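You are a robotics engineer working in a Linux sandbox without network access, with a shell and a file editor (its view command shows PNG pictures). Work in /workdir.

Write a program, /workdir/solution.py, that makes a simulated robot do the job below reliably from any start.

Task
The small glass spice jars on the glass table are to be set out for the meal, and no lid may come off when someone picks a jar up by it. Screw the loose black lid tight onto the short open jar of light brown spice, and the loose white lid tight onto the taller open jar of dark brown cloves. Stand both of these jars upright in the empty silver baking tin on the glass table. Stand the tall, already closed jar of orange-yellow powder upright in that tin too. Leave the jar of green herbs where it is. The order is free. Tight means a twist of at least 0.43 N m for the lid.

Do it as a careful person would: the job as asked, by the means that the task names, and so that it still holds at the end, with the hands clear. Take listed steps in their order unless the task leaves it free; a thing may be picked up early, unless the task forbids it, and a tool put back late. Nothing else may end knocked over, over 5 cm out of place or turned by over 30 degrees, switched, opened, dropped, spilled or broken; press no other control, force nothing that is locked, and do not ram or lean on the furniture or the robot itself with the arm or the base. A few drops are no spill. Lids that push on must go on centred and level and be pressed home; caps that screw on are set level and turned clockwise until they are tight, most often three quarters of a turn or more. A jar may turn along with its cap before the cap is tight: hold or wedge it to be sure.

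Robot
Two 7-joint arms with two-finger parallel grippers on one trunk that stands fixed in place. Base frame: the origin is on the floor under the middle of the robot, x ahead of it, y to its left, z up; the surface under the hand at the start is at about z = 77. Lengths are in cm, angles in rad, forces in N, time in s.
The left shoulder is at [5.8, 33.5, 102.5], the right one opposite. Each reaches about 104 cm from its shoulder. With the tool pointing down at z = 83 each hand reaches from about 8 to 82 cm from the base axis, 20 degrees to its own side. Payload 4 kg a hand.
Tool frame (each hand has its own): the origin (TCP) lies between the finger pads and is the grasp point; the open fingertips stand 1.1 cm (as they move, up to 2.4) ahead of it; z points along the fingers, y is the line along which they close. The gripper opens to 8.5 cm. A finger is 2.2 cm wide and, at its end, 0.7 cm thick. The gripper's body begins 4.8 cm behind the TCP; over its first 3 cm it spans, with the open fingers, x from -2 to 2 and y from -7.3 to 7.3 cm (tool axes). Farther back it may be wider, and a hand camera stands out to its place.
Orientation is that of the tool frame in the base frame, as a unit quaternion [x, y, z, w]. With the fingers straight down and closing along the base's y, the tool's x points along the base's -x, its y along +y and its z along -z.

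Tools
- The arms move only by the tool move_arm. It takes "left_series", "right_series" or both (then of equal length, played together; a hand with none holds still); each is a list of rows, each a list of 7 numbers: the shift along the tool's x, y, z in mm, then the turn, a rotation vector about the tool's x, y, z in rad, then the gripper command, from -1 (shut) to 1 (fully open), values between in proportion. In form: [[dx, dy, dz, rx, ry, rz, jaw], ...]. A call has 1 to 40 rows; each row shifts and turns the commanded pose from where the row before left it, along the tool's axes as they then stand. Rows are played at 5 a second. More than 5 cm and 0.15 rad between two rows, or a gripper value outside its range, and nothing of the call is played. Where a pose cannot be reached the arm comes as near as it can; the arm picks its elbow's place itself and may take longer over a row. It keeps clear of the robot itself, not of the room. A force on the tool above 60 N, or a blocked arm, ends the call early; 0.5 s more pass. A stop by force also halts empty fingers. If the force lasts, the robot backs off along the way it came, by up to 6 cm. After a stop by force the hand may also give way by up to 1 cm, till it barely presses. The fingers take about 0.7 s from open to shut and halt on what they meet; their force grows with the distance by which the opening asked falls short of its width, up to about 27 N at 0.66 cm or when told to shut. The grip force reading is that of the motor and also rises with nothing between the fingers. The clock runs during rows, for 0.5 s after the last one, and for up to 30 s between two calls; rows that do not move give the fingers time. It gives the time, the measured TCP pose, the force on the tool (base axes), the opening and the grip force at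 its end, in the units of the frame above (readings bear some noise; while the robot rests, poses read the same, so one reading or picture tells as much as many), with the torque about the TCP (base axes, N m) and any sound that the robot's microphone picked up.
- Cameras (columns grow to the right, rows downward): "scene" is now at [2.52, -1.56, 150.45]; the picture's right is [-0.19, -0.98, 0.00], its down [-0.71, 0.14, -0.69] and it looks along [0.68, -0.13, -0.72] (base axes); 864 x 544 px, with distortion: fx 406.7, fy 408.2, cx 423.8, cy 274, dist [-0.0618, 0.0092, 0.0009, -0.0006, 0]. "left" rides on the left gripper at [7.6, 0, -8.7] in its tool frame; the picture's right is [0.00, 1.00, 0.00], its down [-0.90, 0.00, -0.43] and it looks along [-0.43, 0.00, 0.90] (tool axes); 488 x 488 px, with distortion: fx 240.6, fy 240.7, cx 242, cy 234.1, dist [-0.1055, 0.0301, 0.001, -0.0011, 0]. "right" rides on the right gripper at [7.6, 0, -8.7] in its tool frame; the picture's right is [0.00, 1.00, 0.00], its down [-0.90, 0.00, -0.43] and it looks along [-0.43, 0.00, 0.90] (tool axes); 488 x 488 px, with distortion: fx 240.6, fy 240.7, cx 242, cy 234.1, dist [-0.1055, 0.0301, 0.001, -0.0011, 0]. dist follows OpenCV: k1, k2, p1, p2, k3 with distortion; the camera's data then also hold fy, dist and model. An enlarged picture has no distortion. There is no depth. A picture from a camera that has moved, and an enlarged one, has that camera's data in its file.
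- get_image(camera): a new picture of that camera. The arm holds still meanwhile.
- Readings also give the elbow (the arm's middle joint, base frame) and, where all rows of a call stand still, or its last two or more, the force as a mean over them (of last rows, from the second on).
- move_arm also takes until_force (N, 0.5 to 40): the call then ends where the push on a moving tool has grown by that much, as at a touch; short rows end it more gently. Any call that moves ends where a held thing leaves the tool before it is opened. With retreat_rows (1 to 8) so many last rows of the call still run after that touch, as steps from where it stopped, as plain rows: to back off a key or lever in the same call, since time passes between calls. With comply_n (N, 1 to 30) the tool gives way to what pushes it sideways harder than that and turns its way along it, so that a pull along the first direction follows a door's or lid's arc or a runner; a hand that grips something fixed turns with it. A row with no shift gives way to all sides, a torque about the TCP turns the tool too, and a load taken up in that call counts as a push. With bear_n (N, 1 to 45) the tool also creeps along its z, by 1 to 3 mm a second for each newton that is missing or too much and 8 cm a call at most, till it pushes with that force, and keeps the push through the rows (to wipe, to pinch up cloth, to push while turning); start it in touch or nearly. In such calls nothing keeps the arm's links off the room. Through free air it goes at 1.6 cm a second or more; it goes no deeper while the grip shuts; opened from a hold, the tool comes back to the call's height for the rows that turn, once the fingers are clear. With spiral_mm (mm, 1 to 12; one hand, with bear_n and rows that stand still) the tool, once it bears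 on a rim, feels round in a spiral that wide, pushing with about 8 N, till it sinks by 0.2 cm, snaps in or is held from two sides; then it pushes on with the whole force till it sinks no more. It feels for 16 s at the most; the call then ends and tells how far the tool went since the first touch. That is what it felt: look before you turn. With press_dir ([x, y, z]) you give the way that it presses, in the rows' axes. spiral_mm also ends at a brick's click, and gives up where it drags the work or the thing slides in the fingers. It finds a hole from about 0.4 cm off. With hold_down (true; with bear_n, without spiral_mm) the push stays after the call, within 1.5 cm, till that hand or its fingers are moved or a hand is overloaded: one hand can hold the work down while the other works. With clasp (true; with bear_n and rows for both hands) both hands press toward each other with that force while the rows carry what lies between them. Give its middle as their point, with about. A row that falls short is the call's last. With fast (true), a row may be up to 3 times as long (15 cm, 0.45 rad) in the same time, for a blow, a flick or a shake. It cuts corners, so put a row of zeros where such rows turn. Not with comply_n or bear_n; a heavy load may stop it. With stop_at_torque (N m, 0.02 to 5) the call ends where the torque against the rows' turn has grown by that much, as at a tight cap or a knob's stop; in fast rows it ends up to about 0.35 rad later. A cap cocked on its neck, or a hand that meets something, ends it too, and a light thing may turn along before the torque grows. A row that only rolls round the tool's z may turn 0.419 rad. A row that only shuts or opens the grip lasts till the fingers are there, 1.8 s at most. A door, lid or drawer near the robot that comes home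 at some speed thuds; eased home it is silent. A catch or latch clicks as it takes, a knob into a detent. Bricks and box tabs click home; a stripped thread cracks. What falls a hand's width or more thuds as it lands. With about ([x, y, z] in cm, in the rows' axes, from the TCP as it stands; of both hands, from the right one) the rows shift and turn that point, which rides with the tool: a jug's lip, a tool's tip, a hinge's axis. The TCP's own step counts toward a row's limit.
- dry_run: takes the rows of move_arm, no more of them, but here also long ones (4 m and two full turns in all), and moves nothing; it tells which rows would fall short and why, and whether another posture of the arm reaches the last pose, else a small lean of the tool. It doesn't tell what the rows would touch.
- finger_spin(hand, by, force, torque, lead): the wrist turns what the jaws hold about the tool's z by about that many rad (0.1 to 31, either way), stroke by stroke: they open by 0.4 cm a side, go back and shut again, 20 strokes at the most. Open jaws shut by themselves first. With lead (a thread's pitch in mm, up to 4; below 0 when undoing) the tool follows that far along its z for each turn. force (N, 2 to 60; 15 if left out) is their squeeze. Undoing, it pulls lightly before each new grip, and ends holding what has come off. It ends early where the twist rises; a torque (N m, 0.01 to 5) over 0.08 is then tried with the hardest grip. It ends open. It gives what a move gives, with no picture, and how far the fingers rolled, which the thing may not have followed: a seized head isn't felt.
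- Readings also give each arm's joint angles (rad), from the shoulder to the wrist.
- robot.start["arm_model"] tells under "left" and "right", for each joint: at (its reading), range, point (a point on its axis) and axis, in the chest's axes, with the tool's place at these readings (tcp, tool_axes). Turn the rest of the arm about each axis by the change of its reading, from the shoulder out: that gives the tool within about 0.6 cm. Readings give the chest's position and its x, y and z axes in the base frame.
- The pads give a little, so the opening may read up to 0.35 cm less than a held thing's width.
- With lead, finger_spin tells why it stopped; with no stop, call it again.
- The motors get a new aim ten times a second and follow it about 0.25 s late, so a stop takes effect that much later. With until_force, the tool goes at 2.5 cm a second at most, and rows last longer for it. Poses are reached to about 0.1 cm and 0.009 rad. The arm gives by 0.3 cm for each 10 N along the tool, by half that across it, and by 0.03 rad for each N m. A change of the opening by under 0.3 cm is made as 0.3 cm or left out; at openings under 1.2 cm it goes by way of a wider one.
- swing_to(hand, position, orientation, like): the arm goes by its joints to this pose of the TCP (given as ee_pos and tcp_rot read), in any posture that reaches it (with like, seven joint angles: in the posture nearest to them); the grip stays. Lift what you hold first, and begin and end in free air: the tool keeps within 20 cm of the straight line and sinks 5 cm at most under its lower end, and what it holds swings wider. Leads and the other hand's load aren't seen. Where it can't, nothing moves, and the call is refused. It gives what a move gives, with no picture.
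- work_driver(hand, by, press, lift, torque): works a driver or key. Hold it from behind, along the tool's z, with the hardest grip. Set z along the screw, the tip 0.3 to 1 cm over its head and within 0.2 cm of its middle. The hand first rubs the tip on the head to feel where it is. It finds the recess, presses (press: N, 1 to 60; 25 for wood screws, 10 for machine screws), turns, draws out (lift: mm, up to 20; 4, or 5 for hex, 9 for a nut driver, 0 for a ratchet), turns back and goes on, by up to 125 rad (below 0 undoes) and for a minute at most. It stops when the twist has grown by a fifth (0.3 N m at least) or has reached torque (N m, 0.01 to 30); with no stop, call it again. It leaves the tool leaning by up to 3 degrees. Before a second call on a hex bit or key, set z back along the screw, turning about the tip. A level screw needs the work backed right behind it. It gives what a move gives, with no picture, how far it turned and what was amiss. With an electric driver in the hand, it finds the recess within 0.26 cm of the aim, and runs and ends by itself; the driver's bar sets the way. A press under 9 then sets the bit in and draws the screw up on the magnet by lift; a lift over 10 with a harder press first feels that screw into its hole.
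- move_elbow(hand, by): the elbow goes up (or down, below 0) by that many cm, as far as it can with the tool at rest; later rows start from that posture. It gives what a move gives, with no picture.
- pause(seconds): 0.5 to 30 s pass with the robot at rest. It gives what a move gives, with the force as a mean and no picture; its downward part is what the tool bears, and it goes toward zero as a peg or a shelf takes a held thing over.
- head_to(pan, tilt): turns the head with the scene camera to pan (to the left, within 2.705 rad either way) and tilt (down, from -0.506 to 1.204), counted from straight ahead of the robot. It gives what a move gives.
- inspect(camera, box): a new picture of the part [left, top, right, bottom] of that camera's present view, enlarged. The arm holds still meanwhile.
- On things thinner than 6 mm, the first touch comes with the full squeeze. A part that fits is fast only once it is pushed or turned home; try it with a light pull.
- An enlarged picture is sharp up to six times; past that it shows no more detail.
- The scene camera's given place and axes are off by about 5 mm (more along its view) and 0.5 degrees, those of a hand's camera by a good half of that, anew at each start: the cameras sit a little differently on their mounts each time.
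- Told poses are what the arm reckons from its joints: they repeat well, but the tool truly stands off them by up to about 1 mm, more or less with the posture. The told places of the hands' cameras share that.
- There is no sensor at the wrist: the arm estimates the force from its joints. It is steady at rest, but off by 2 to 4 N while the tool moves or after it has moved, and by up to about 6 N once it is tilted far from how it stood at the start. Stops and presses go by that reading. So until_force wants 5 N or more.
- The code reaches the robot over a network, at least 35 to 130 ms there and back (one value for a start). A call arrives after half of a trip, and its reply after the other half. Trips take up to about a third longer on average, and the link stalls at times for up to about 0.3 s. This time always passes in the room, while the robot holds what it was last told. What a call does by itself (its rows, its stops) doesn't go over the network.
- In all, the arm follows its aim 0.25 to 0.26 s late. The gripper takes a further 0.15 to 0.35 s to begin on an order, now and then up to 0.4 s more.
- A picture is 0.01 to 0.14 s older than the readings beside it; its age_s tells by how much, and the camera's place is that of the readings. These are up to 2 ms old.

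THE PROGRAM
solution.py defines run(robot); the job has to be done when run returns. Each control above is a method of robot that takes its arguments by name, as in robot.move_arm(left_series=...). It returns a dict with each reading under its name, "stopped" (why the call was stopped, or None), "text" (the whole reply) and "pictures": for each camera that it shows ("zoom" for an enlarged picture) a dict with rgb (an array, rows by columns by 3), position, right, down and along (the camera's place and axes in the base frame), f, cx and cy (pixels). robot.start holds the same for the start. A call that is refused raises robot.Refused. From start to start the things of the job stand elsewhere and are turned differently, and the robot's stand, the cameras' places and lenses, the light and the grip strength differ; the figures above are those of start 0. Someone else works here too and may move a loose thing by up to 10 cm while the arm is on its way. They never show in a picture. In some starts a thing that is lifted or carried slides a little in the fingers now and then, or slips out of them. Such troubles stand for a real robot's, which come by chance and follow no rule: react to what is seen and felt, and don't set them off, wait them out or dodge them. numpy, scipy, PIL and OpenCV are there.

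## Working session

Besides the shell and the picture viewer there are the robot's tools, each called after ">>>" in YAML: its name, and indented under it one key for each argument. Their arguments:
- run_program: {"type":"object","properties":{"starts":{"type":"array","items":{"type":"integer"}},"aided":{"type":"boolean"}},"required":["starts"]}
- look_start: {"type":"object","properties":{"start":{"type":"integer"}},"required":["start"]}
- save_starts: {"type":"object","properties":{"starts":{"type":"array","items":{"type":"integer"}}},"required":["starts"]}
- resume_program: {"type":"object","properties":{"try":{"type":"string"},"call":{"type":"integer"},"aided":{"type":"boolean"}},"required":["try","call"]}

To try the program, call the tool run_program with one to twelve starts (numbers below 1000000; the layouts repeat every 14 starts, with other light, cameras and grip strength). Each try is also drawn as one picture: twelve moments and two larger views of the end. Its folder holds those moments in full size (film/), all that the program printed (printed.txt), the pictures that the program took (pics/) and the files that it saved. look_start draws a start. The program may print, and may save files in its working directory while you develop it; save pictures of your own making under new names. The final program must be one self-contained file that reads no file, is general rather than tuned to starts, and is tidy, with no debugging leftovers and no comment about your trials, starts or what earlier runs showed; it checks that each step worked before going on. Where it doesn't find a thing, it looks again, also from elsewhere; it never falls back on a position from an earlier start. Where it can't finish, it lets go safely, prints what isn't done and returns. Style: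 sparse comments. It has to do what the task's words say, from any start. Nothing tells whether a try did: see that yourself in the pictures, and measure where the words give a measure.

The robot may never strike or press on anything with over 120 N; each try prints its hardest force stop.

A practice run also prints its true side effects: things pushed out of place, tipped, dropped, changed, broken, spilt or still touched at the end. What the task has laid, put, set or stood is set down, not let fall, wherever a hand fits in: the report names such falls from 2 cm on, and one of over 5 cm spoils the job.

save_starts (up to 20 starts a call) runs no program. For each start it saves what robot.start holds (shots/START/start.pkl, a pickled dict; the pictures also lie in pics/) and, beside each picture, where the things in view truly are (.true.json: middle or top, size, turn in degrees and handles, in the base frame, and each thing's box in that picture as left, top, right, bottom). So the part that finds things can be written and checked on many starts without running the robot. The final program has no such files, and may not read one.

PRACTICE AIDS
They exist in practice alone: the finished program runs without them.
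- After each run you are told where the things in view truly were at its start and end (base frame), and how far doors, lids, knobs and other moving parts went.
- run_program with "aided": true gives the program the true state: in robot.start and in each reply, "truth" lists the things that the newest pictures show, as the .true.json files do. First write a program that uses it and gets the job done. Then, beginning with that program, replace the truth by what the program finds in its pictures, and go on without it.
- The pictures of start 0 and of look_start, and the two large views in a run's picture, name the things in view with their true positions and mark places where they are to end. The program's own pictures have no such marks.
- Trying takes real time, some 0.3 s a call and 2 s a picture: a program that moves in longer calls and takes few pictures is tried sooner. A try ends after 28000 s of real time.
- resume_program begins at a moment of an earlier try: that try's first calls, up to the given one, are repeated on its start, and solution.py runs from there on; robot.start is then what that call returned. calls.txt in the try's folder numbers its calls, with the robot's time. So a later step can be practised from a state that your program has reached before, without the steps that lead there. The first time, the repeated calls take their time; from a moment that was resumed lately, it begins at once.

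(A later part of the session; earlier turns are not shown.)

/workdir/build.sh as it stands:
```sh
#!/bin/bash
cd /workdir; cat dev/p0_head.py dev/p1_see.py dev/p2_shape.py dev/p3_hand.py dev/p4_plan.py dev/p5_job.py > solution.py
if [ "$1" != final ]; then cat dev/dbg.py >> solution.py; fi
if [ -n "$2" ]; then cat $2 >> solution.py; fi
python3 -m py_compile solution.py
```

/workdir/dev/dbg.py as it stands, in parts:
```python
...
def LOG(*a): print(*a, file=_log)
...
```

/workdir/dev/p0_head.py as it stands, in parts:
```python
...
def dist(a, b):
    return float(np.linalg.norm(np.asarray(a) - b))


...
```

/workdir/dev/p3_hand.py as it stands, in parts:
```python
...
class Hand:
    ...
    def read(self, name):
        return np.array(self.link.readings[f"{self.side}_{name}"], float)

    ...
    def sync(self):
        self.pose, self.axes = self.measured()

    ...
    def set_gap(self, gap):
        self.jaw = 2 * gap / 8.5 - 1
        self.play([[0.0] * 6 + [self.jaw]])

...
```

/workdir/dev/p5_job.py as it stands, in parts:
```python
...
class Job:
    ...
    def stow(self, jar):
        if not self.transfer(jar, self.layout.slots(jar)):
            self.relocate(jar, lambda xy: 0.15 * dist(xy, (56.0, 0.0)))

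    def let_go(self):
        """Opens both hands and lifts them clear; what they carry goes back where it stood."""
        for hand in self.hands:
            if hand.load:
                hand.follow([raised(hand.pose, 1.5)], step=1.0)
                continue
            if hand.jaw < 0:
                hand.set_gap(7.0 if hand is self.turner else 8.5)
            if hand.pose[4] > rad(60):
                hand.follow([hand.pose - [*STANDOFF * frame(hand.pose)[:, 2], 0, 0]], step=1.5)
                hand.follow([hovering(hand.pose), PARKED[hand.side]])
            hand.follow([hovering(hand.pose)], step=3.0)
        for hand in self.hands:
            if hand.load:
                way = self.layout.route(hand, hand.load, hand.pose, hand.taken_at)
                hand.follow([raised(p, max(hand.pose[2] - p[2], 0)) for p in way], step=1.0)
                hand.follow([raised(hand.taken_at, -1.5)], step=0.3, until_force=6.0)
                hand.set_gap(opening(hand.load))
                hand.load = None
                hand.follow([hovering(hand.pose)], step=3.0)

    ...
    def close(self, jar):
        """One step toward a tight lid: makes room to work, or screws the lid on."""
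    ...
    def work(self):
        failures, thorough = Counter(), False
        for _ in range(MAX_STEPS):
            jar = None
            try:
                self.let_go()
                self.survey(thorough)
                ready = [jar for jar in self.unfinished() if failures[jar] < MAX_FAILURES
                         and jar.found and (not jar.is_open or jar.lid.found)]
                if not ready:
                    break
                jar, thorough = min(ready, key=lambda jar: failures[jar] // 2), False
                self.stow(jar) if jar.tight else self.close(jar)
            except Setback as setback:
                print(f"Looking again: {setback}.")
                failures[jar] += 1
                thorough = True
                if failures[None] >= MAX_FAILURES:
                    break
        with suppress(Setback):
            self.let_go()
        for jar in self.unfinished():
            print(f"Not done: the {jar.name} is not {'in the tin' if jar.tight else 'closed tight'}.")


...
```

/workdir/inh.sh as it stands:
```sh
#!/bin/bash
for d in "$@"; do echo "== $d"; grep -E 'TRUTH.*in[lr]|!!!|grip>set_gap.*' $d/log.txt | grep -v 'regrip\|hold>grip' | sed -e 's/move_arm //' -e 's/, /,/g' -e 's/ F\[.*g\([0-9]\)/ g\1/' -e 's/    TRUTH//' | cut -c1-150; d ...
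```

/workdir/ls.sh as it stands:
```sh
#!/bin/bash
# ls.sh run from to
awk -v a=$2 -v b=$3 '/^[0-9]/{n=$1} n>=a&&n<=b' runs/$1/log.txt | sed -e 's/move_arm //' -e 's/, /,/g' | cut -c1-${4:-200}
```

View /workdir/runs/012_start9/film.png

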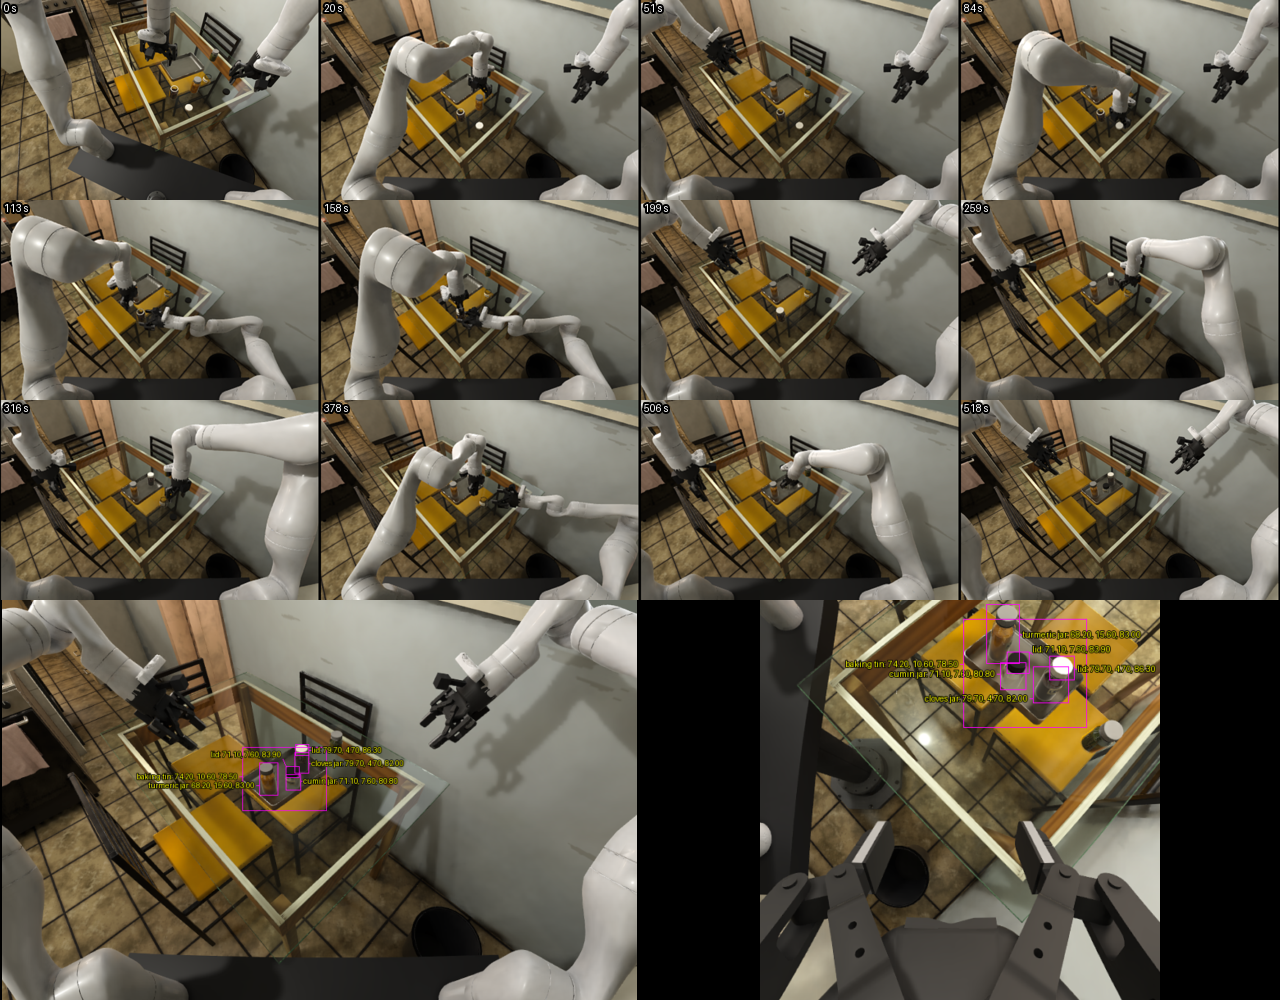

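```bash
cd /workdir && ./ls.sh 012_start9 111 280 150 | grep -v '^    search jar\|regrip\|get_image\|head_to\|inspect' 
```

```text
111 [stow>transfer>take>move] t219.0 l p[48.58,9.55,83.58] az-28.8 ln29.9 F[-0.7,-0.2,-0.1] Tz0.13/0.23 g8.04/0.0 until_force=9.0
112 [stow>transfer>take>grip>set_gap] t220.9 l p[48.58,9.61,83.56] az-28.8 ln29.9 F[-0.7,-0.3,-0.2] Tz0.16/0.22 g5.12/31.9 
    TRUTH clove[48.7,9.5,81.6]T0inl[-0.84  0.04  1.78] lid[48.7,9.5,85.9]T0inl[ 1.3   0.04 -1.95]
113 [stow>transfer>carry>move] t222.9 l p[48.66,9.55,87.77] az-28.8 ln30.0 F[0.2,-1.8,-3.6] Tz0.05/0.25 g5.12/31.7 
    TRUTH clove[48.7,9.5,85.8]T0inl[-0.94  0.02  1.74] lid[48.7,9.5,90.1]T0inl[ 1.22  0.03 -1.99]
114 [stow>transfer>carry>move] t230.7 l p[79.65,4.77,87.62] az-21.4 ln29.8 F[-0.3,-0.7,-3.3] Tz0.07/0.25 g5.08/30.6 
    TRUTH clove[79.7,4.8,85.7]T0inl[-0.92 -0.04  1.68] lid[79.7,4.7,90.0]T0inl[ 1.25  0.04 -2.03]
115 [stow>transfer>leave>touch] t234.5 l p[79.67,4.68,83.96] az-21.5 ln29.8 F[0.9,-0.8,0.1] Tz-0.06/0.24 g5.08/31.1 until_force=6.0 || stopped in row 
    TRUTH clove[79.8,4.6,82.0]T0inl[-0.84  0.03  1.77] lid[79.8,4.6,86.3]T0inl[ 1.29  0.02 -1.96] steel[102.7,7.6,45.0]T0
116 [stow>transfer>leave>set_gap] t236.0 l p[79.59,4.65,83.98] az-21.5 ln29.8 F[1.2,-1.5,0.4] Tz-0.02/0.24 g8.04/0.1 
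117 [stow>transfer>leave>move] t238.2 l p[79.62,4.88,96.56] az-21.0 ln29.9 F[-1.1,0.1,-1.2] Tz-0.11/0.24 g8.04/0.1 
    pinpoint jar of cloves [79.62  4.62]
119 [survey>move_together] t241.2 l p[56.83,29.05,109.94] az-89.8 ln35.3 F[-1.7,-1.7,0.4] Tz0.09/0.13 g8.04/0.1 t241.2 r p[58.03,-27.93,110.02] az90.1
    search_tin  (Tin(xy=array([74. ,10.4]),yaw=np.float64(2.356194490192345)),0.5625797379016877)
    search black lid (array([ 63.28,-21.26]),1.124827257792155)
125 [close>relocate>transfer>make_way_for>park>move] t249.6 l p[41.98,39.99,108.05] az-59.9 ln0.1 F[-1.2,0.3,-0.9] Tz0.05/0.06 g8.04/0.1 
126 dry_run [close>relocate>transfer>can_follow] every row is in reach
127 [close>relocate>transfer>travel>move] t252.6 r p[66.82,-7.87,96.35] az22.7 ln9.8 F[0.0,-0.3,0.8] Tz0.08/0.17 g8.52/0.0 
    pinpoint jar of light brown spice [67.2  -7.24]
129 [close>relocate>transfer>take>set_gap] t254.0 r p[66.79,-7.87,96.33] az22.8 ln9.8 F[-0.6,-0.1,0.8] Tz0.08/0.15 g8.04/0.1 
130 [close>relocate>transfer>take>move] t258.9 r p[67.14,-7.36,86.76] az22.8 ln9.8 F[-0.7,-0.1,0.6] Tz0.09/0.14 g8.04/0.1 until_force=9.0
    pinpoint jar of light brown spice [67.23 -7.21]
132 [close>relocate>transfer>take>move] t262.5 r p[67.07,-7.47,80.55] az22.8 ln9.8 F[-0.7,0.9,0.1] Tz0.08/0.18 g8.04/0.1 until_force=9.0
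133 [close>relocate>transfer>take>grip>set_gap] t264.4 r p[67.08,-7.48,80.6] az22.8 ln9.8 F[-0.4,0.4,-0.3] Tz0.08/0.2 g5.16/31.1 
134 [close>relocate>transfer>carry>move] t265.9 r p[67.12,-7.42,82.75] az22.8 ln9.8 F[-0.8,0.9,-0.5] Tz0.09/0.24 g5.16/31.6 
    TRUTH cumin[67.3,-7.3,82.6]T0inr[ 0.18 -0.04  0.18]
135 [close>relocate>transfer>carry>move] t268.5 r p[59.88,-4.15,82.84] az28.8 ln9.8 F[0.4,0.2,-0.3] Tz0.09/0.35 g5.16/31.4 
    TRUTH cumin[60.0,-4.0,82.6]T0inr[ 0.13 -0.07  0.27]
136 [close>relocate>transfer>leave>touch] t271.4 r p[59.93,-4.22,80.59] az28.8 ln9.8 F[0.4,0.5,0.3] Tz0.1/0.23 g5.16/31.9 until_force=6.0 || stopped i
    TRUTH cumin[60.1,-4.1,80.4]T0inr[ 0.17 -0.02  0.22]
137 [close>relocate>transfer>leave>set_gap] t272.7 r p[59.93,-4.22,80.6] az28.8 ln9.8 F[0.6,0.5,0.4] Tz0.1/0.23 g8.0/0.1 
138 [close>relocate>transfer>leave>move] t274.9 r p[59.93,-3.99,96.53] az28.4 ln10.2 F[-0.6,0.3,0.0] Tz0.11/0.29 g8.0/0.1 
    pinpoint jar of light brown spice [60.03 -3.9 ]
140 [survey>move_together] t277.8 l p[56.98,29.0,110.03] az-89.7 ln35.0 F[0.0,-2.1,-0.5] Tz0.01/0.15 g8.04/0.2 t277.8 r p[57.83,-27.95,110.05] az89.9 
    search_tin  (Tin(xy=array([74. ,10.4]),yaw=np.float64(2.356194490192345)),0.5488993692398072)
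    search black lid (array([ 63.28,-21.4 ]),1.1090328216552734)
146 [close>relocate>transfer>make_way_for>park>move] t287.0 l p[42.05,40.01,108.08] az-60.1 ln0.1 F[-0.2,1.3,0.1] Tz-0.04/0.13 g8.04/0.0 
147 dry_run [close>relocate>transfer>can_follow] every row is in reach
148 [close>relocate>transfer>travel>move] t290.4 r p[63.31,-21.49,96.33] az11.7 ln0.3 F[-0.4,0.5,1.1] Tz0.01/0.23 g8.0/0.1 
    search black lid (array([ 63.76,-21.06]),1.1284905791282653)
    pinpoint black lid [ 63.72 -21.04]
150 [close>relocate>transfer>take>set_gap] t291.8 r p[63.3,-21.48,96.36] az11.8 ln0.2 F[-0.4,0.3,1.6] Tz0.01/0.22 g7.0/0.0 
151 [close>relocate>transfer>take>move] t298.9 r p[63.78,-21.19,81.33] az11.9 ln0.2 F[-0.2,0.6,1.0] Tz0.03/0.1 g7.0/0.2 until_force=9.0
    search black lid (array([ 63.92,-20.98]),1.1707999229431152)
    pinpoint black lid [ 63.94 -20.95]
153 [close>relocate>transfer>take>settle] t299.9 r p[63.72,-21.03,81.47] az11.9 ln0.2 F[-0.5,0.8,1.0] Tz0.02/0.12 g7.0/0.0 
154 [close>relocate>transfer>take>move] t301.8 r p[63.72,-21.03,79.37] az11.9 ln0.2 F[0.2,0.1,1.5] Tz0.03/0.19 g7.0/0.0 until_force=9.0
155 [close>relocate>transfer>take>grip>set_gap] t303.5 r p[63.72,-21.03,79.39] az11.9 ln0.2 F[0.2,0.1,1.4] Tz0.02/0.19 g4.36/31.5 
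    TRUTH lid[63.6,-21.0,77.7]T0inr[-0.11 -0.06  1.69]
156 [close>relocate>transfer>carry>move] t304.9 r p[63.71,-21.08,81.59] az11.9 ln0.2 F[0.0,0.1,0.4] Tz0.03/0.16 g4.36/31.7 
    TRUTH lid[63.6,-21.0,79.9]T0inr[-0.09 -0.1   1.69]
157 [close>relocate>transfer>carry>move] t309.4 r p[50.01,-9.94,81.56] az27.8 ln0.3 F[1.8,-0.3,-0.2] Tz0.08/0.08 g4.36/31.5 
    TRUTH lid[49.9,-9.9,79.8]T0inr[-0.07 -0.09  1.76]
158 [close>relocate>transfer>leave>touch] t312.2 r p[50.05,-9.96,79.36] az27.8 ln0.3 F[0.0,1.3,0.3] Tz0.13/0.12 g4.36/30.7 until_force=6.0 || stopped 
    TRUTH lid[49.9,-10.0,77.7]T0inr[-0.15 -0.04  1.66]
159 [close>relocate>transfer>leave>set_gap] t313.7 r p[50.06,-9.95,79.36] az27.8 ln0.3 F[0.2,1.5,-0.2] Tz0.13/0.12 g7.04/0.1 
160 [close>relocate>transfer>leave>move] t316.3 r p[50.02,-9.97,96.46] az28.1 ln0.2 F[0.5,0.3,1.0] Tz0.13/0.18 g7.04/0.1 
    search black lid (array([50.06,-9.66]),1.0710598945617675)
    pinpoint black lid [50.  -9.7]
162 [survey>move_together] t319.4 l p[57.02,28.99,110.03] az-90.2 ln35.1 F[-2.3,-2.3,-0.7] Tz0.18/0.16 g8.04/0.0 t319.4 r p[58.06,-27.95,109.93] az90.
    search_tin  (Tin(xy=array([74. ,10.4]),yaw=np.float64(2.356194490192345)),0.5606191623210908)
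    search black lid (array([ 49.7 ,-10.34]),1.0571833769480388)
168 [close>centre_on>travel>make_way_for>park>move] t328.6 r p[42.01,-42.13,108.14] az60.2 ln0.2 F[0.0,0.3,-0.3] Tz0.23/0.25 g7.04/0.1 
169 [close>centre_on>travel>move] t331.4 l p[60.06,-3.98,96.49] az-116.0 ln0.2 F[-1.6,-0.5,-1.2] Tz0.13/0.2 g8.04/0.1 
    pinpoint jar of light brown spice [59.82 -4.11]
171 [close>centre_on>travel>move] t337.6 l p[60.0,-3.94,96.47] az64.3 ln0.1 F[-1.5,-0.4,-0.3] Tz0.18/0.19 g8.04/0.0 
    pinpoint jar of light brown spice [60.11 -3.93]
173 [close>fetch_lid>centre_on>travel>move] t340.3 l p[50.02,-9.77,96.53] az121.0 ln0.2 F[-0.2,-0.7,-2.5] Tz-0.03/0.2 g8.04/0.1 
    search black lid (array([49.78,-9.64]),1.1690368175506591)
    pinpoint black lid [49.74 -9.59]
175 [close>fetch_lid>centre_on>travel>move] t346.3 l p[50.09,-9.73,96.39] az-59.6 ln0.3 F[-1.5,-0.5,-0.7] Tz0.09/0.2 g8.04/0.0 
    search black lid (array([ 49.78,-10.2 ]),1.1046037793159484)
    pinpoint black lid [ 49.82 -10.21]
177 [close>fetch_lid>take>set_gap] t347.8 l p[50.1,-9.73,96.48] az-59.6 ln0.1 F[-1.9,-0.9,-0.6] Tz-0.01/0.2 g7.04/0.1 
178 [close>fetch_lid>take>move] t354.9 l p[49.81,-9.86,81.4] az-59.6 ln0.3 F[-0.9,-0.7,-0.6] Tz0.04/0.2 g7.04/0.0 until_force=9.0
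    search black lid (array([49.7 ,-9.98]),0.7921469926834106)
    pinpoint black lid [49.76 -9.98]
180 [close>fetch_lid>take>settle] t355.9 l p[49.71,-9.88,81.57] az-59.6 ln0.1 F[-0.1,-0.1,-1.2] Tz0.0/0.19 g7.04/0.1 
181 [close>fetch_lid>take>settle] t356.8 l p[49.82,-9.87,81.42] az-59.5 ln0.3 F[-0.3,0.2,-1.2] Tz0.0/0.19 g7.04/0.1 
182 [close>fetch_lid>take>move] t358.6 l p[49.83,-9.91,79.33] az-59.6 ln0.3 F[1.0,-1.4,-2.3] Tz0.15/0.19 g7.04/0.1 until_force=9.0
183 [close>fetch_lid>take>grip>set_gap] t360.6 l p[49.83,-9.91,79.36] az-59.6 ln0.3 F[0.9,-1.4,-2.3] Tz0.15/0.2 g4.36/32.0 
184 [close>fetch_lid>carry>move] t362.1 l p[49.81,-9.92,81.66] az-59.6 ln0.3 F[0.5,-0.4,-1.3] Tz-0.02/0.2 g4.36/32.0 
    TRUTH lid[49.9,-10.0,79.9]T0inl[ 0.12 -0.04  1.76]
185 [close>fetch_lid>carry>move] t370.7 l p[62.64,1.36,84.8] az63.8 ln0.2 F[-2.1,-1.2,-0.6] Tz-0.07/0.23 g4.36/31.4 
    TRUTH lid[62.7,1.5,83.1]T0inl[ 0.15 -0.    1.7 ]
186 [close>fetch_lid>carry>move] t372.2 l p[62.63,1.32,88.07] az63.8 ln0.2 F[-1.5,-0.9,-1.6] Tz0.0/0.22 g4.36/31.9 
    TRUTH lid[62.7,1.5,86.3]T0inl[ 0.19 -0.01  1.77]
187 [close>hold>set_gap] t373.4 r p[42.04,-42.08,108.16] az59.7 ln0.2 F[-1.0,0.4,0.2] Tz-0.03/0.26 g8.52/0.1 
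188 [close>hold>move] t376.9 r p[53.95,-16.35,93.78] az63.9 ln75.7 F[1.9,-0.8,2.0] Tz0.03/0.22 g8.52/0.1 
189 [close>hold>move] t378.3 r p[56.57,-10.95,89.75] az63.9 ln75.6 F[1.9,-0.6,1.0] Tz0.01/0.16 g8.52/0.2 
    pinpoint jar of light brown spice [59.77 -4.17]
191 [close>hold>move] t380.6 r p[56.5,-10.99,81.68] az63.9 ln75.7 F[2.9,0.1,1.2] Tz-0.03/0.24 g8.52/0.1 
192 [close>hold>move] t384.0 r p[59.08,-5.77,80.29] az64.0 ln75.6 F[2.7,0.1,1.3] Tz-0.06/0.14 g8.52/0.0 until_force=9.0
193 [close>hold>settle] t384.8 r p[59.16,-5.65,80.28] az64.0 ln75.6 F[2.0,-0.2,1.0] Tz-0.07/0.12 g8.52/0.0 
194 [close>hold>move] t386.3 r p[59.55,-4.73,80.05] az64.0 ln75.6 F[1.9,-0.5,1.9] Tz-0.06/0.15 g8.52/0.0 
195 [close>hold>grip>set_gap] t388.2 r p[59.55,-4.73,80.05] az64.0 ln75.6 F[2.0,-0.7,1.6] Tz-0.06/0.2 g5.16/31.6 
    TRUTH cumin[59.9,-4.0,80.4]T0inr[ 0.54 -0.01  0.7 ]
196 [close>seat>move] t390.3 l p[59.68,-2.97,87.97] az104.0 ln0.2 F[0.2,1.0,0.3] Tz0.05/0.21 g4.36/31.9 
    TRUTH lid[59.7,-2.8,86.2]T0inl[0.16 0.07 1.77]
197 [close>seat>land>move] t391.7 l p[59.74,-3.01,87.18] az104.0 ln0.2 F[-0.8,0.9,0.9] Tz0.13/0.19 g4.36/31.5 
    TRUTH lid[59.7,-2.9,85.4]T0inl[ 0.12 -0.01  1.78]inr[ 5.6  -0.7   0.32]
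198 [close>seat>land>touch] t393.8 l p[59.79,-2.99,86.18] az103.9 ln0.2 F[-1.2,2.1,1.7] Tz0.01/0.2 g4.36/31.4 until_force=6.0 || stopped in row 7 (lef
    TRUTH lid[59.8,-2.9,84.5]T0inl[0.09 0.03 1.68]inr[ 4.74 -0.61  0.59]
199 [close>seat>move] t395.2 l p[59.71,-2.99,87.17] az103.9 ln0.2 F[-1.9,0.8,0.1] Tz0.06/0.21 g4.36/31.6 
    TRUTH lid[59.7,-2.9,85.5]T0inl[0.1  0.01 1.67]inr[ 5.7  -0.7   0.29]
200 [close>seat>land>move] t396.4 l p[59.88,-4.05,87.17] az103.9 ln0.5 F[-1.1,0.9,1.1] Tz0.04/0.2 g4.36/31.7 
    TRUTH lid[59.8,-3.9,85.4]T1inl[ 0.15 -0.03  1.77]inr[ 5.39 -0.17 -0.51]
201 [close>seat>land>settle] t397.3 l p[59.99,-4.03,87.26] az103.9 ln0.5 F[-0.1,0.6,0.8] Tz0.05/0.21 g4.36/31.3 
202 [close>seat>land>touch] t399.9 l p[59.99,-4.08,85.56] az103.9 ln0.5 F[-0.8,1.0,0.6] Tz0.19/0.12 g4.36/31.2 until_force=6.0 || stopped in row 10 (l
    TRUTH lid[60.0,-3.9,83.8]T1inl[0.16 0.06 1.76]inr[ 3.85  0.02 -0.02]
206 [close>run_down] t407.3 l p[59.98,-4.01,85.29] az24.2 ln0.4 F[-3.9,0.0,6.3] Tz0.01/0.14 g4.36/31.9 bear_n=7.0 stop_at_torque=0.45
212 [close>run_down] t418.7 l p[59.93,-4.07,85.3] az24.3 ln0.5 F[-3.0,1.3,8.1] Tz-0.02/0.15 g4.32/31.3 bear_n=7.0 stop_at_torque=0.45
    TRUTH lid[60.0,-4.0,83.6]T0inl[ 0.08 -0.05  1.7 ]inr[ 3.66 -0.   -0.03]
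218 [close>run_down] t430.1 l p[59.94,-4.06,85.26] az24.5 ln0.4 F[-3.8,2.2,6.5] Tz0.03/0.2 g4.36/31.6 bear_n=7.0 stop_at_torque=0.45
224 [close>run_down] t440.3 l p[59.95,-4.03,85.39] az87.6 ln0.3 F[0.8,1.2,0.6] Tz-0.43/0.67 g4.32/31.2 bear_n=7.0 stop_at_torque=0.45 || stopped in ro
228 pause [close>tighten] t446.1 l p[59.97,-4.01,85.35] az105.0 ln0.0 F[0.6,1.3,-0.8] Tz0.0/0.22 g4.36/32.5 t446.1 r p[59.57,-4.74,80.05] az63.2 ln75.
229 [close>tighten] t446.9 l p[60.0,-4.02,85.35] az103.6 ln0.0 F[0.8,0.2,-0.7] Tz0.51/-0.19 g4.36/31.4 
230 [close>tighten] t447.8 l p[60.0,-4.02,85.35] az101.9 ln0.0 F[1.3,0.2,-0.5] Tz0.49/-0.23 g4.36/31.3 
231 [close>tighten] t448.6 l p[60.01,-4.03,85.35] az99.9 ln0.0 F[1.9,-0.1,-0.9] Tz0.54/-0.27 g4.36/31.4 
232 [close>tighten] t449.4 l p[60.02,-4.03,85.35] az97.9 ln0.0 F[1.3,0.7,-1.0] Tz0.69/-0.33 g4.36/32.0 
233 [close>tighten] t450.3 l p[60.02,-4.03,85.35] az96.2 ln0.0 F[0.6,0.6,-1.5] Tz0.53/-0.38 g4.36/31.9 
234 [close>tighten] t451.1 l p[60.02,-4.04,85.34] az94.1 ln0.2 F[0.9,-0.6,-2.3] Tz0.65/-0.41 g4.36/31.7 
235 [close>tighten] t452.0 l p[60.02,-4.03,85.34] az92.3 ln0.0 F[0.4,-0.7,-2.5] Tz0.67/-0.4 g4.36/31.6 
236 [close>tighten] t452.8 l p[60.04,-4.03,85.33] az90.0 ln0.0 F[-0.2,-0.2,-2.8] Tz0.76/-0.41 g4.36/31.9 
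237 [close>tighten] t453.6 l p[60.01,-4.08,85.33] az88.1 ln0.0 F[-0.8,-0.4,-2.7] Tz0.78/-0.37 g4.36/31.4 
238 [close>tighten] t454.5 l p[59.95,-4.12,85.33] az85.5 ln0.1 F[-0.6,-1.4,-2.2] Tz0.55/-0.32 g4.36/32.1 
    TRUTH lid[59.9,-4.1,83.5]T0inl[ 0.01 -0.05  1.83]inr[ 3.49 -0.04 -0.21]
239 [close>tighten] t455.3 l p[59.93,-4.1,85.34] az83.9 ln0.3 F[-1.1,-1.9,-2.2] Tz0.52/-0.37 g4.36/31.9 
240 [close>tighten] t456.3 l p[59.94,-4.11,85.33] az81.8 ln0.1 F[-2.4,-3.3,-2.3] Tz0.66/-0.35 g4.36/31.8 
241 [close>tighten] t457.1 l p[59.96,-4.07,85.34] az80.3 ln0.2 F[-0.6,-3.3,-2.4] Tz0.82/-0.41 g4.36/31.3 
242 [close>tighten] t457.9 l p[60.03,-4.1,85.34] az78.7 ln0.3 F[-0.2,-1.6,-1.6] Tz1.05/-0.73 g4.36/31.4 
243 [close>try_pull>touch] t459.8 l p[60.0,-4.05,85.69] az78.9 ln0.2 F[0.1,0.1,-1.5] Tz0.05/0.15 g4.36/31.7 until_force=7.0 || stopped in row 6 (left 
    TRUTH cumin[59.9,-4.0,80.8]T0inl[ 0.03 -0.09  4.89]inr[ 0.57 -0.07  0.63] lid[60.0,-4.0,83.9]T0inl[ 0.05 -0.    1.79]inr[ 3.59  0.   -0.08]
244 [close>try_pull] t461.0 l p[60.0,-4.07,85.58] az77.4 ln0.1 F[2.0,-0.7,1.7] Tz0.88/-0.68 g4.36/31.4 
    TRUTH cumin[60.0,-4.1,80.7]T0inl[-0.02  0.01  4.88]inr[0.57 0.06 0.6 ]
245 [let_go>set_gap] t462.3 l p[59.89,-4.07,85.39] az75.9 ln0.1 F[-0.6,0.7,-0.1] Tz0.12/0.22 g7.04/0.1 
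    TRUTH cumin[59.9,-4.0,80.8]T0inr[ 0.57 -0.04  0.63]
246 [let_go] t464.0 l p[59.9,-3.98,96.52] az75.9 ln0.1 F[-0.6,-0.3,-2.3] Tz0.01/0.2 g7.04/0.0 
247 [let_go>set_gap] t465.4 r p[59.59,-4.68,80.36] az61.8 ln75.8 F[2.0,0.1,2.0] Tz0.02/0.17 g8.52/0.0 
    TRUTH cumin[59.9,-4.0,80.4]T0 lid[59.9,-4.0,83.5]T0
248 [let_go] t467.2 r p[56.32,-10.67,82.17] az61.7 ln75.8 F[3.1,0.2,1.0] Tz0.02/0.27 g8.52/0.1 
249 [let_go] t471.3 r p[40.61,-41.24,108.42] az57.5 ln0.2 F[0.4,-0.1,-0.4] Tz0.16/0.2 g8.52/0.1 
250 [survey>move_together] t476.8 l p[57.07,29.04,110.03] az-90.2 ln35.0 F[-1.1,-2.2,-1.6] Tz0.07/0.27 g7.04/0.1 t476.8 r p[57.2,-27.88,110.36] az87.6
    search_tin  (Tin(xy=array([74. ,10.4]),yaw=np.float64(2.356194490192345)),0.5583051013946534)
256 [stow>transfer>make_way_for>park>move] t485.2 l p[41.98,39.99,108.04] az-60.3 ln0.4 F[-1.2,0.2,-0.7] Tz0.03/0.27 g7.04/0.1 
257 dry_run [stow>transfer>can_follow] every row is in reach
258 [stow>transfer>travel>move] t488.1 r p[59.95,-4.07,96.56] az28.7 ln30.0 F[0.6,0.6,-0.4] Tz0.06/0.26 g8.52/0.0 
    pinpoint jar of light brown spice [59.91 -3.81]
260 [stow>transfer>take>set_gap] t489.3 r p[59.97,-3.96,96.57] az28.7 ln30.2 F[0.6,0.9,-0.7] Tz0.06/0.18 g8.04/0.1 
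261 [stow>transfer>take>move] t494.0 r p[59.85,-3.74,87.43] az28.7 ln30.2 F[-0.5,1.2,0.6] Tz0.06/0.05 g8.04/0.1 until_force=9.0
    pinpoint jar of light brown spice [59.83 -3.8 ]
263 [stow>transfer>take>move] t497.6 r p[59.88,-3.77,81.05] az28.7 ln30.2 F[-0.2,-0.2,1.4] Tz0.06/0.21 g8.04/0.0 until_force=9.0
264 [stow>transfer>take>grip>set_gap] t499.6 r p[59.88,-3.77,81.08] az28.7 ln30.2 F[-0.4,-0.4,1.0] Tz0.06/0.2 g5.04/32.1 
    TRUTH cumin[59.8,-3.8,80.4]T0inr[-0.42 -0.01  0.55] lid[59.8,-3.8,83.5]T0inr[ 1.14 -0.01 -2.13]
265 [stow>transfer>carry>move] t501.5 r p[59.9,-3.75,85.29] az28.7 ln30.2 F[1.2,0.9,-1.5] Tz0.05/0.09 g5.04/31.5 
    TRUTH cumin[59.9,-3.7,84.6]T0inr[-0.33 -0.04  0.61] lid[59.9,-3.7,87.7]T0inr[ 1.23 -0.05 -2.07]
266 [stow>transfer>carry>move] t505.7 r p[71.1,7.62,85.32] az47.1 ln30.2 F[0.1,0.6,0.1] Tz0.05/-0.02 g5.04/31.7 
    TRUTH cumin[71.0,7.7,84.6]T0inr[-0.37 -0.13  0.62] lid[71.0,7.6,87.7]T0inr[ 1.12 -0.05 -2.1 ] lid[79.7,4.7,86.3]T0
267 [stow>transfer>leave>touch] t509.8 r p[71.19,7.6,81.5] az47.1 ln30.2 F[1.1,0.9,0.7] Tz0.03/0.18 g5.04/31.7 until_force=6.0 || stopped in row 17 (r
    TRUTH cumin[71.1,7.6,80.8]T0inr[-0.4  -0.07  0.57] lid[71.1,7.6,83.9]T0inr[ 1.15 -0.06 -2.11] lid[79.7,4.7,86.3]T0
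268 [stow>transfer>leave>set_gap] t511.0 r p[71.19,7.6,81.5] az47.1 ln30.2 F[1.4,0.8,0.6] Tz0.04/0.18 g7.96/0.0 
    TRUTH lid[71.1,7.6,83.9]T0 lid[79.7,4.7,86.3]T0
269 [stow>transfer>leave>move] t513.2 r p[71.09,7.6,96.49] az47.1 ln30.2 F[1.2,0.3,1.0] Tz0.05/0.07 g8.0/0.0 
    TRUTH lid[71.1,7.6,83.9]T0 lid[79.7,4.7,86.3]T0
    pinpoint jar of light brown spice [71.01  7.79]
271 [survey>move_together] t516.5 l p[56.92,28.89,109.95] az-90.1 ln35.3 F[-1.7,-3.3,-0.8] Tz0.07/0.13 g7.04/0.0 t516.5 r p[58.03,-28.09,109.97] az89.
    TRUTH lid[71.1,7.6,83.9]T0 lid[79.7,4.7,86.3]T0
    TRUTH lid[71.1,7.6,83.9]T0 lid[79.7,4.7,86.3]T0
    search_tin  (Tin(xy=array([74. ,10.4]),yaw=np.float64(2.356194490192345)),0.5500132310390473)
```

```bash
cd /workdir && ./inh.sh runs/012_start13; grep -n '!!!' runs/012_*/log.txt
```

```text
== runs/012_start13
21 [stow>transfer>take>grip>set_gap] t42.7 l p[66.98,-9.37,85.23] az-35.4 ln20.1 g5.21/34.2 
 turme[67.2,-9.6,82.6]T0inl[-0.61  0.05  2.58]
 turme[67.2,-9.5,86.8]T0inl[-0.61 -0.02  2.54]
 turme[75.8,16.5,86.6]T0inl[-0.62  0.02  2.64]
 turme[75.9,16.4,83.0]T0inl[-0.62  0.05  2.6 ]
48 [close>fetch_lid>take>grip>set_gap] t104.8 l p[50.87,-1.41,79.43] az-37.4 ln0.5 g4.37/34.0 
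 lid[51.0,-1.4,88.7]T0inl[0.09 0.04 1.77]
 lid[67.7,10.8,88.6]T3inl[0.06 0.02 1.69]
 lid[64.8,6.4,88.7]T2inl[ 0.05 -0.02  1.67]
 lid[64.8,6.5,87.8]T2inl[ 0.15 -0.    1.67]
 lid[64.7,6.5,86.8]T2inl[ 0.14 -0.05  1.76]
 lid[64.7,6.5,87.9]T2inl[ 0.13 -0.06  1.69]
 lid[65.0,5.4,87.9]T2inl[ 0.12 -0.06  1.7 ]
 lid[65.0,5.4,86.8]T2inl[ 0.14 -0.06  1.72]
 lid[65.1,5.2,86.2]T0inl[ 0.05 -0.07  1.74]
 lid[65.1,5.2,86.0]T0inl[-0.19  0.02  1.65]inr[ 5.9   0.1  -0.78]
 lid[65.2,5.1,85.9]T0inl[-0.2  -0.01  1.84]inr[ 5.78  0.15 -0.74]
 clove[65.1,5.2,82.0]T0inr[1.6  0.05 0.33] lid[65.1,5.2,86.3]T0inl[-0.13 -0.04  1.86]inr[ 5.77  0.07 -0.7 ]
 clove[65.2,5.1,81.8]T0inr[1.57 0.13 0.32] lid[65.2,5.1,86.2]T0inl[-0.23  0.01  1.78]inr[ 5.84  0.15 -0.75]
 clove[65.1,5.2,82.0]T0inr[1.64 0.05 0.29] lid[65.1,5.2,86.3]T0inr[ 5.81  0.07 -0.74]
119 [stow>transfer>take>grip>set_gap] t230.2 r p[65.25,5.38,83.33] az33.4 ln40.5 g5.15/33.6 
 clove[65.1,5.2,85.8]T0inr[-1.27  0.05  1.2 ] lid[65.1,5.2,90.1]T0inr[ 1.51  0.05 -2.08]
 clove[85.3,3.5,85.8]T0inr[-1.31  0.13  1.16] lid[85.2,3.5,90.1]T0inr[ 1.38  0.08 -2.19]
 clove[85.4,3.6,82.0]T0inr[-1.33  0.06  1.17] lid[85.3,3.6,86.3]T0inr[ 1.38  0.01 -2.17]
140 [close>relocate>transfer>take>grip>set_gap] t269.6 r p[82.2,-14.08,80.46] az14.4 ln30.0 g5.15/34.0 
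 cumin[82.2,-14.1,82.6]T0inr[-0.09  0.03  0.01]
 cumin[61.9,-0.1,82.6]T0inr[-0.14  0.1   0.07]
 cumin[62.0,0.0,80.4]T0inr[-0.07  0.05  0.09]
162 [close>relocate>transfer>take>grip>set_gap] t310.4 r p[71.05,-21.09,79.37] az11.1 ln0.5 g4.37/33.6 
 lid[70.7,-21.2,79.9]T0inr[-0.32  0.05  1.73]
 lid[51.6,-6.3,79.9]T0inr[-0.36 -0.01  1.79]
 lid[51.7,-6.3,77.7]T0inr[-0.32  0.06  1.71]
189 [close>fetch_lid>take>grip>set_gap] t372.2 l p[51.62,-6.32,79.35] az-40.5 ln0.3 g4.37/33.8 
 lid[51.6,-6.4,86.3]T0inl[0.04 0.07 1.73]
 lid[64.6,5.4,86.3]T0inl[ 0.09 -0.01  1.71]
 lid[61.6,1.0,86.4]T0inl[ 0.03 -0.07  1.68]
 lid[61.5,1.0,85.5]T0inl[ 0.03 -0.1   1.71]inr[ 5.65 -0.86  0.19]
 cumin[62.0,-0.2,80.4]T0inl[-1.23 -0.01  5.75]inr[0.48 0.12 0.61] lid[61.7,1.1,84.5]T0inl[0.11 0.01 1.65]inr[ 4.7  -0.73  0.6 ]
 lid[61.7,1.1,85.5]T0inl[ 0.02 -0.02  1.66]inr[ 5.67 -0.73  0.37]
 lid[61.9,0.1,85.6]T0inl[ 0.09 -0.09  1.67]inr[ 5.57 -0.11 -0.43]
 lid[62.0,0.1,84.5]T0inl[ 0.08 -0.    1.65]inr[ 4.52 -0.02 -0.13]
 lid[62.0,-0.2,83.8]T1inl[ 0.06 -0.01  1.7 ]inr[ 3.76  0.11 -0.2 ]
 lid[62.0,-0.2,83.6]T1inl[-0.16  0.04  1.7 ]inr[ 3.56  0.15 -0.17]
 lid[62.1,-0.3,83.5]T0inl[-0.29 -0.01  1.91]inr[ 3.48  0.11 -0.16]
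 cumin[62.0,-0.3,80.7]T0inl[-0.29 -0.06  5.  ]inr[0.48 0.11 0.53] lid[62.0,-0.3,83.8]T0inl[-0.28 -0.04  1.9 ]inr[ 3.48  0.11 -0.24]
263 [stow>transfer>take>grip>set_gap] t502.0 r p[61.83,-0.2,80.98] az30.9 ln40.0 g5.15/33.4 
 cumin[61.9,-0.2,84.6]T0inr[-0.25  0.03  0.49] lid[61.9,-0.2,87.7]T0inr[ 1.74  0.01 -1.88]
 cumin[78.3,7.9,84.6]T0inr[-0.19  0.04  0.49] lid[78.3,7.9,87.7]T0inr[ 1.8   0.03 -1.89] lid[85.3,3.5,86.3]T0
 cumin[78.3,8.0,80.8]T0inr[-0.27  0.04  0.47] lid[78.3,8.0,83.9]T0inr[ 1.72  0.02 -1.89] lid[85.3,3.5,86.3]T0
```

```bash
cd /workdir && python3 - <<'E'
import re
p='dev/p5_job.py'; s=open(p).read()
s=s.replace("""                hand.set_gap(7.0 if hand is self.turner else 8.5)
""","""                hand.set_gap(7.0 if hand is self.turner else 8.5)
            hand.sync()
""")
s=s.replace("""                self.stow(jar) if jar.tight else self.close(jar)
""","""                if jar.tight:
                    self.stow(jar)
                else:
                    self.close(jar)
""")
open(p,'w').write(s)
p='dev/dbg.py'; s=open(p).read()
s=s.replace("""    LOG(s)
""","""    if ("tighten" in who or "run_down" in who or "try_pull" in who) and "regrip" not in who and "truth" in r:
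        near = [t for t in r["truth"] if dist(t["centre"][:2], r["left_ee_pos"][:2]) < 2 and t["centre"][2] > 77]
        LOG("    YAW", [(t["name"][:5], t.get("turn", t.get("yaw"))) for t in near], r["left_torque"][2], r["right_torque"][2])
    LOG(s)
""")
open(p,'w').write(s)
E
cat shots/0/pics/*scene*.true.json | head -c 700; ./build.sh x
```

```text
{"time_s": 0.0, "things": [{"name": "cumin jar", "centre": [67.0, -9.3, 80.4], "size": [5.2, 5.2, 6.8], "yaw": 80.0, "tilt": 0, "foot_top_z": [77.0, 83.8], "box": [392, 267, 415, 298]}, {"name": "baking tin", "centre": [74.2, 10.6, 78.5], "size": [26.0, 18.0, 3.0], "yaw": 135.0, "tilt": 0, "foot_top_z": [77.0, 80.0], "box": [255, 232, 379, 330]}, {"name": "cloves jar", "centre": [49.9, 9.8, 81.6], "size": [5.2, 5.2, 9.2], "yaw": 165.0, "tilt": 0, "foot_top_z": [77.0, 86.2], "box": [307, 333, 339, 376]}, {"name": "turmeric jar", "centre": [55.2, -6.7, 82.6], "size": [5.2, 5.2, 11.2], "yaw": -144.0, "tilt": 0, "foot_top_z": [77.0, 88.2], "box": [386, 291, 412, 341]}, {"name": "lid", "centre": 
```

>>> run_program:
  starts: [20,21,22,23,24,25,26,27]
  aided: true

```text
start 20: the program ran to its end; ended at 610 s after 320 calls; force stops 0; side effects: none; picture: runs/013_start20/film.png
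truly, at the start (base frame, cm): cumin jar middle [72.6, -10.8, 80.4], turned 11.0 degrees; baking tin middle [77.8, 7.1, 78.5], turned 135.0 degrees; cloves jar middle [46.8, 4.5, 81.6], turned 134.0 degrees; turmeric jar middle [57.1, -10.3, 82.6], turned -22.0 degrees; lid middle [47.4, -5.0, 77.6], turned 135.0 degrees; lid middle [67.2, -24.7, 77.6], turned 135.0 degrees
truly, at the end (base frame, cm): cumin jar middle [74.3, 4.8, 80.8], turned 86.0 degrees; baking tin middle [77.8, 7.1, 78.5], turned 135.0 degrees; cloves jar middle [81.4, 0.6, 82.0], turned 144.0 degrees; turmeric jar middle [71.9, 13.2, 83.0], turned 1.0 degrees; lid middle [74.3, 4.8, 83.9], turned 103.0 degrees; lid middle [81.4, 0.6, 86.3], turned 43.0 degrees
The white lid is tightened to 0.76 N m.
The black lid is tightened to 1.08 N m.

start 21: the program ran to its end; ended at 521 s after 268 calls; force stops 0; side effects: none; picture: runs/013_start21/film.png
truly, at the start (base frame, cm): cumin jar middle [72.3, -7.6, 80.4], turned 65.0 degrees; baking tin middle [74.2, 10.6, 78.5], turned 135.0 degrees; cloves jar middle [56.4, 0.9, 81.6], turned 27.0 degrees; turmeric jar middle [60.4, -13.4, 82.6], turned -136.0 degrees; lid middle [43.8, -1.4, 77.6], turned 135.0 degrees; lid middle [63.6, -21.2, 77.6], turned 135.0 degrees
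truly, at the end (base frame, cm): cumin jar middle [73.0, 9.4, 80.8], turned 87.0 degrees; baking tin middle [74.2, 10.6, 78.5], turned 135.0 degrees; cloves jar middle [79.7, 5.0, 82.0], turned 28.0 degrees; turmeric jar middle [68.5, 16.3, 83.0], turned -111.0 degrees; lid middle [73.0, 9.4, 83.9], turned 42.0 degrees; lid middle [79.7, 5.0, 86.3], turned 22.0 degrees
The white lid is tightened to 0.77 N m.
The black lid is tightened to 0.81 N m.

start 22: the program ran to its end; ended at 1802 s after 1083 calls; force stops 0; side effects: none; picture: runs/013_start22/film.png
truly, at the start (base frame, cm): cumin jar middle [79.9, -8.3, 80.4], turned 11.0 degrees; baking tin middle [81.3, 10.6, 78.5], turned 135.0 degrees; cloves jar middle [53.6, 9.8, 81.6], turned 164.0 degrees; turmeric jar middle [61.2, -7.9, 82.6], turned -99.0 degrees; lid middle [50.9, -1.4, 77.6], turned 135.0 degrees
truly, at the end (base frame, cm): cumin jar middle [56.0, -2.2, 80.4], turned -20.0 degrees; baking tin middle [81.3, 10.6, 78.5], turned 135.0 degrees; cloves jar middle [86.9, 5.5, 82.0], turned 172.0 degrees; turmeric jar middle [74.4, 15.5, 83.0], turned -77.0 degrees; lid middle [56.0, -2.2, 83.5], turned -16.0 degrees; lid middle [86.9, 5.5, 86.3], turned 35.0 degrees; oregano jar middle [97.6, -8.5, 81.1], turned 135.0 degrees
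The white lid is tightened to 0.81 N m.
The black lid is tightened to 0.85 N m.
Not done: the jar of light brown spice is not in the tin.

start 23: the program ran to its end; ended at 491 s after 268 calls; force stops 0; side effects: none; picture: runs/013_start23/film.png
truly, at the start (base frame, cm): cumin jar middle [67.2, -7.4, 80.4], turned -128.0 degrees; baking tin middle [74.2, 10.6, 78.5], turned 135.0 degrees; cloves jar middle [48.8, 9.6, 81.6], turned 28.0 degrees; turmeric jar middle [57.3, -1.3, 82.6], turned 51.0 degrees; lid middle [63.6, -21.2, 77.6], turned 135.0 degrees; lid middle [43.8, -1.4, 77.6], turned 135.0 degrees
truly, at the end (base frame, cm): cumin jar middle [71.3, 7.6, 80.8], turned -109.0 degrees; baking tin middle [74.2, 10.6, 78.5], turned 135.0 degrees; cloves jar middle [79.5, 4.7, 82.0], turned 31.0 degrees; turmeric jar middle [68.1, 16.1, 83.0], turned 69.0 degrees; lid middle [71.3, 7.6, 83.9], turned 41.0 degrees; lid middle [79.5, 4.7, 86.3], turned 25.0 degrees
The white lid is tightened to 0.77 N m.
The black lid is tightened to 0.76 N m.

start 24: the program ran to its end; ended at 565 s after 286 calls; force stops 0; side effects: none; picture: runs/013_start24/film.png
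truly, at the start (base frame, cm): cumin jar middle [74.5, -17.5, 80.4], turned 50.0 degrees; baking tin middle [74.2, 10.6, 78.5], turned 135.0 degrees; cloves jar middle [64.0, -0.5, 81.6], turned -127.0 degrees; turmeric jar middle [59.0, -12.8, 82.6], turned 148.0 degrees; lid middle [63.6, -21.2, 77.6], turned 135.0 degrees; lid middle [43.8, -1.4, 77.6], turned 135.0 degrees
truly, at the end (base frame, cm): cumin jar middle [72.8, 9.5, 80.8], turned 80.0 degrees; baking tin middle [74.2, 10.6, 78.5], turned 135.0 degrees; cloves jar middle [80.0, 5.1, 82.0], turned -120.0 degrees; turmeric jar middle [68.3, 16.8, 83.0], turned 174.0 degrees; lid middle [72.8, 9.5, 83.9], turned 33.0 degrees; lid middle [80.0, 5.1, 86.3], turned 27.0 degrees
The white lid is tightened to 0.83 N m.
The black lid is tightened to 0.82 N m.

start 25: the program ran to its end; ended at 546 s after 291 calls; force stops 0; side effects: none; picture: runs/013_start25/film.png
truly, at the start (base frame, cm): cumin jar middle [71.1, -2.8, 80.4], turned 0.0 degrees; baking tin middle [74.2, 17.7, 78.5], turned 135.0 degrees; cloves jar middle [56.1, 26.0, 81.6], turned 5.0 degrees; turmeric jar middle [61.1, 2.7, 82.6], turned -63.0 degrees; lid middle [43.8, 5.7, 77.6], turned 135.0 degrees; lid middle [63.6, -14.1, 77.6], turned 135.0 degrees
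truly, at the end (base frame, cm): cumin jar middle [77.1, 17.7, 80.8], turned -25.0 degrees; baking tin middle [74.2, 17.7, 78.5], turned 135.0 degrees; cloves jar middle [78.6, 10.7, 82.0], turned -7.0 degrees; turmeric jar middle [68.7, 23.6, 83.0], turned -44.0 degrees; lid middle [77.1, 17.7, 83.9], turned 6.0 degrees; lid middle [78.6, 10.7, 86.3], turned 7.0 degrees
The white lid is tightened to 0.77 N m.
The black lid is tightened to 1.08 N m.

start 26: the program ran to its end; ended at 562 s after 298 calls; force stops 0; side effects: none; picture: runs/013_start26/film.png
truly, at the start (base frame, cm): cumin jar middle [77.0, -13.2, 80.4], turned -60.0 degrees; baking tin middle [74.2, 10.6, 78.5], turned 135.0 degrees; cloves jar middle [56.1, 17.7, 81.6], turned 134.0 degrees; turmeric jar middle [64.3, -3.7, 82.6], turned -63.0 degrees; lid middle [43.8, -1.4, 77.6], turned 135.0 degrees; lid middle [63.6, -21.2, 77.6], turned 135.0 degrees
truly, at the end (base frame, cm): cumin jar middle [71.2, 7.7, 80.8], turned -27.0 degrees; baking tin middle [74.2, 10.6, 78.5], turned 135.0 degrees; cloves jar middle [80.0, 4.6, 82.0], turned 144.0 degrees; turmeric jar middle [68.7, 16.0, 83.0], turned -45.0 degrees; lid middle [71.2, 7.7, 83.9], turned 63.0 degrees; lid middle [80.0, 4.6, 86.3], turned 22.0 degrees
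Looking again: the jar of cloves slipped from the left hand.
The white lid is tightened to 0.88 N m.
The black lid is tightened to 1.04 N m.

start 27: the program ran to its end; ended at 821 s after 385 calls; force stops 0; side effects: none; picture: runs/013_start27/film.png
truly, at the start (base frame, cm): cumin jar middle [82.2, -14.1, 80.4], turned 139.0 degrees; baking tin middle [81.3, 10.6, 78.5], turned 135.0 degrees; cloves jar middle [65.1, 5.2, 81.6], turned 123.0 degrees; turmeric jar middle [67.0, -9.8, 82.6], turned -92.0 degrees; lid middle [50.9, -1.4, 77.6], turned 135.0 degrees; lid middle [70.7, -21.2, 77.6], turned 135.0 degrees
truly, at the end (base frame, cm): 
Looking again: the white lid slipped from the left hand.
Looking again: the white lid did not go onto the neck.
Looking again: neither hand can move the jar of light brown spice.
Looking again: neither hand can move the jar of light brown spice.
Looking again: the white lid did not go onto the neck.
Looking again: the white lid did not go onto the neck.
Looking again: neither hand can move the black lid.
Looking again: neither hand can move the black lid.
Looking again: neither hand can move the jar of cloves.
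Looking again: neither hand can move the jar of cloves.
Looking again: neither hand can move the black lid.
Looking again: neither hand can move the black lid.
Not done: the jar of cloves is not closed tight.
Not done: the jar of light brown spice is not closed tight.
```

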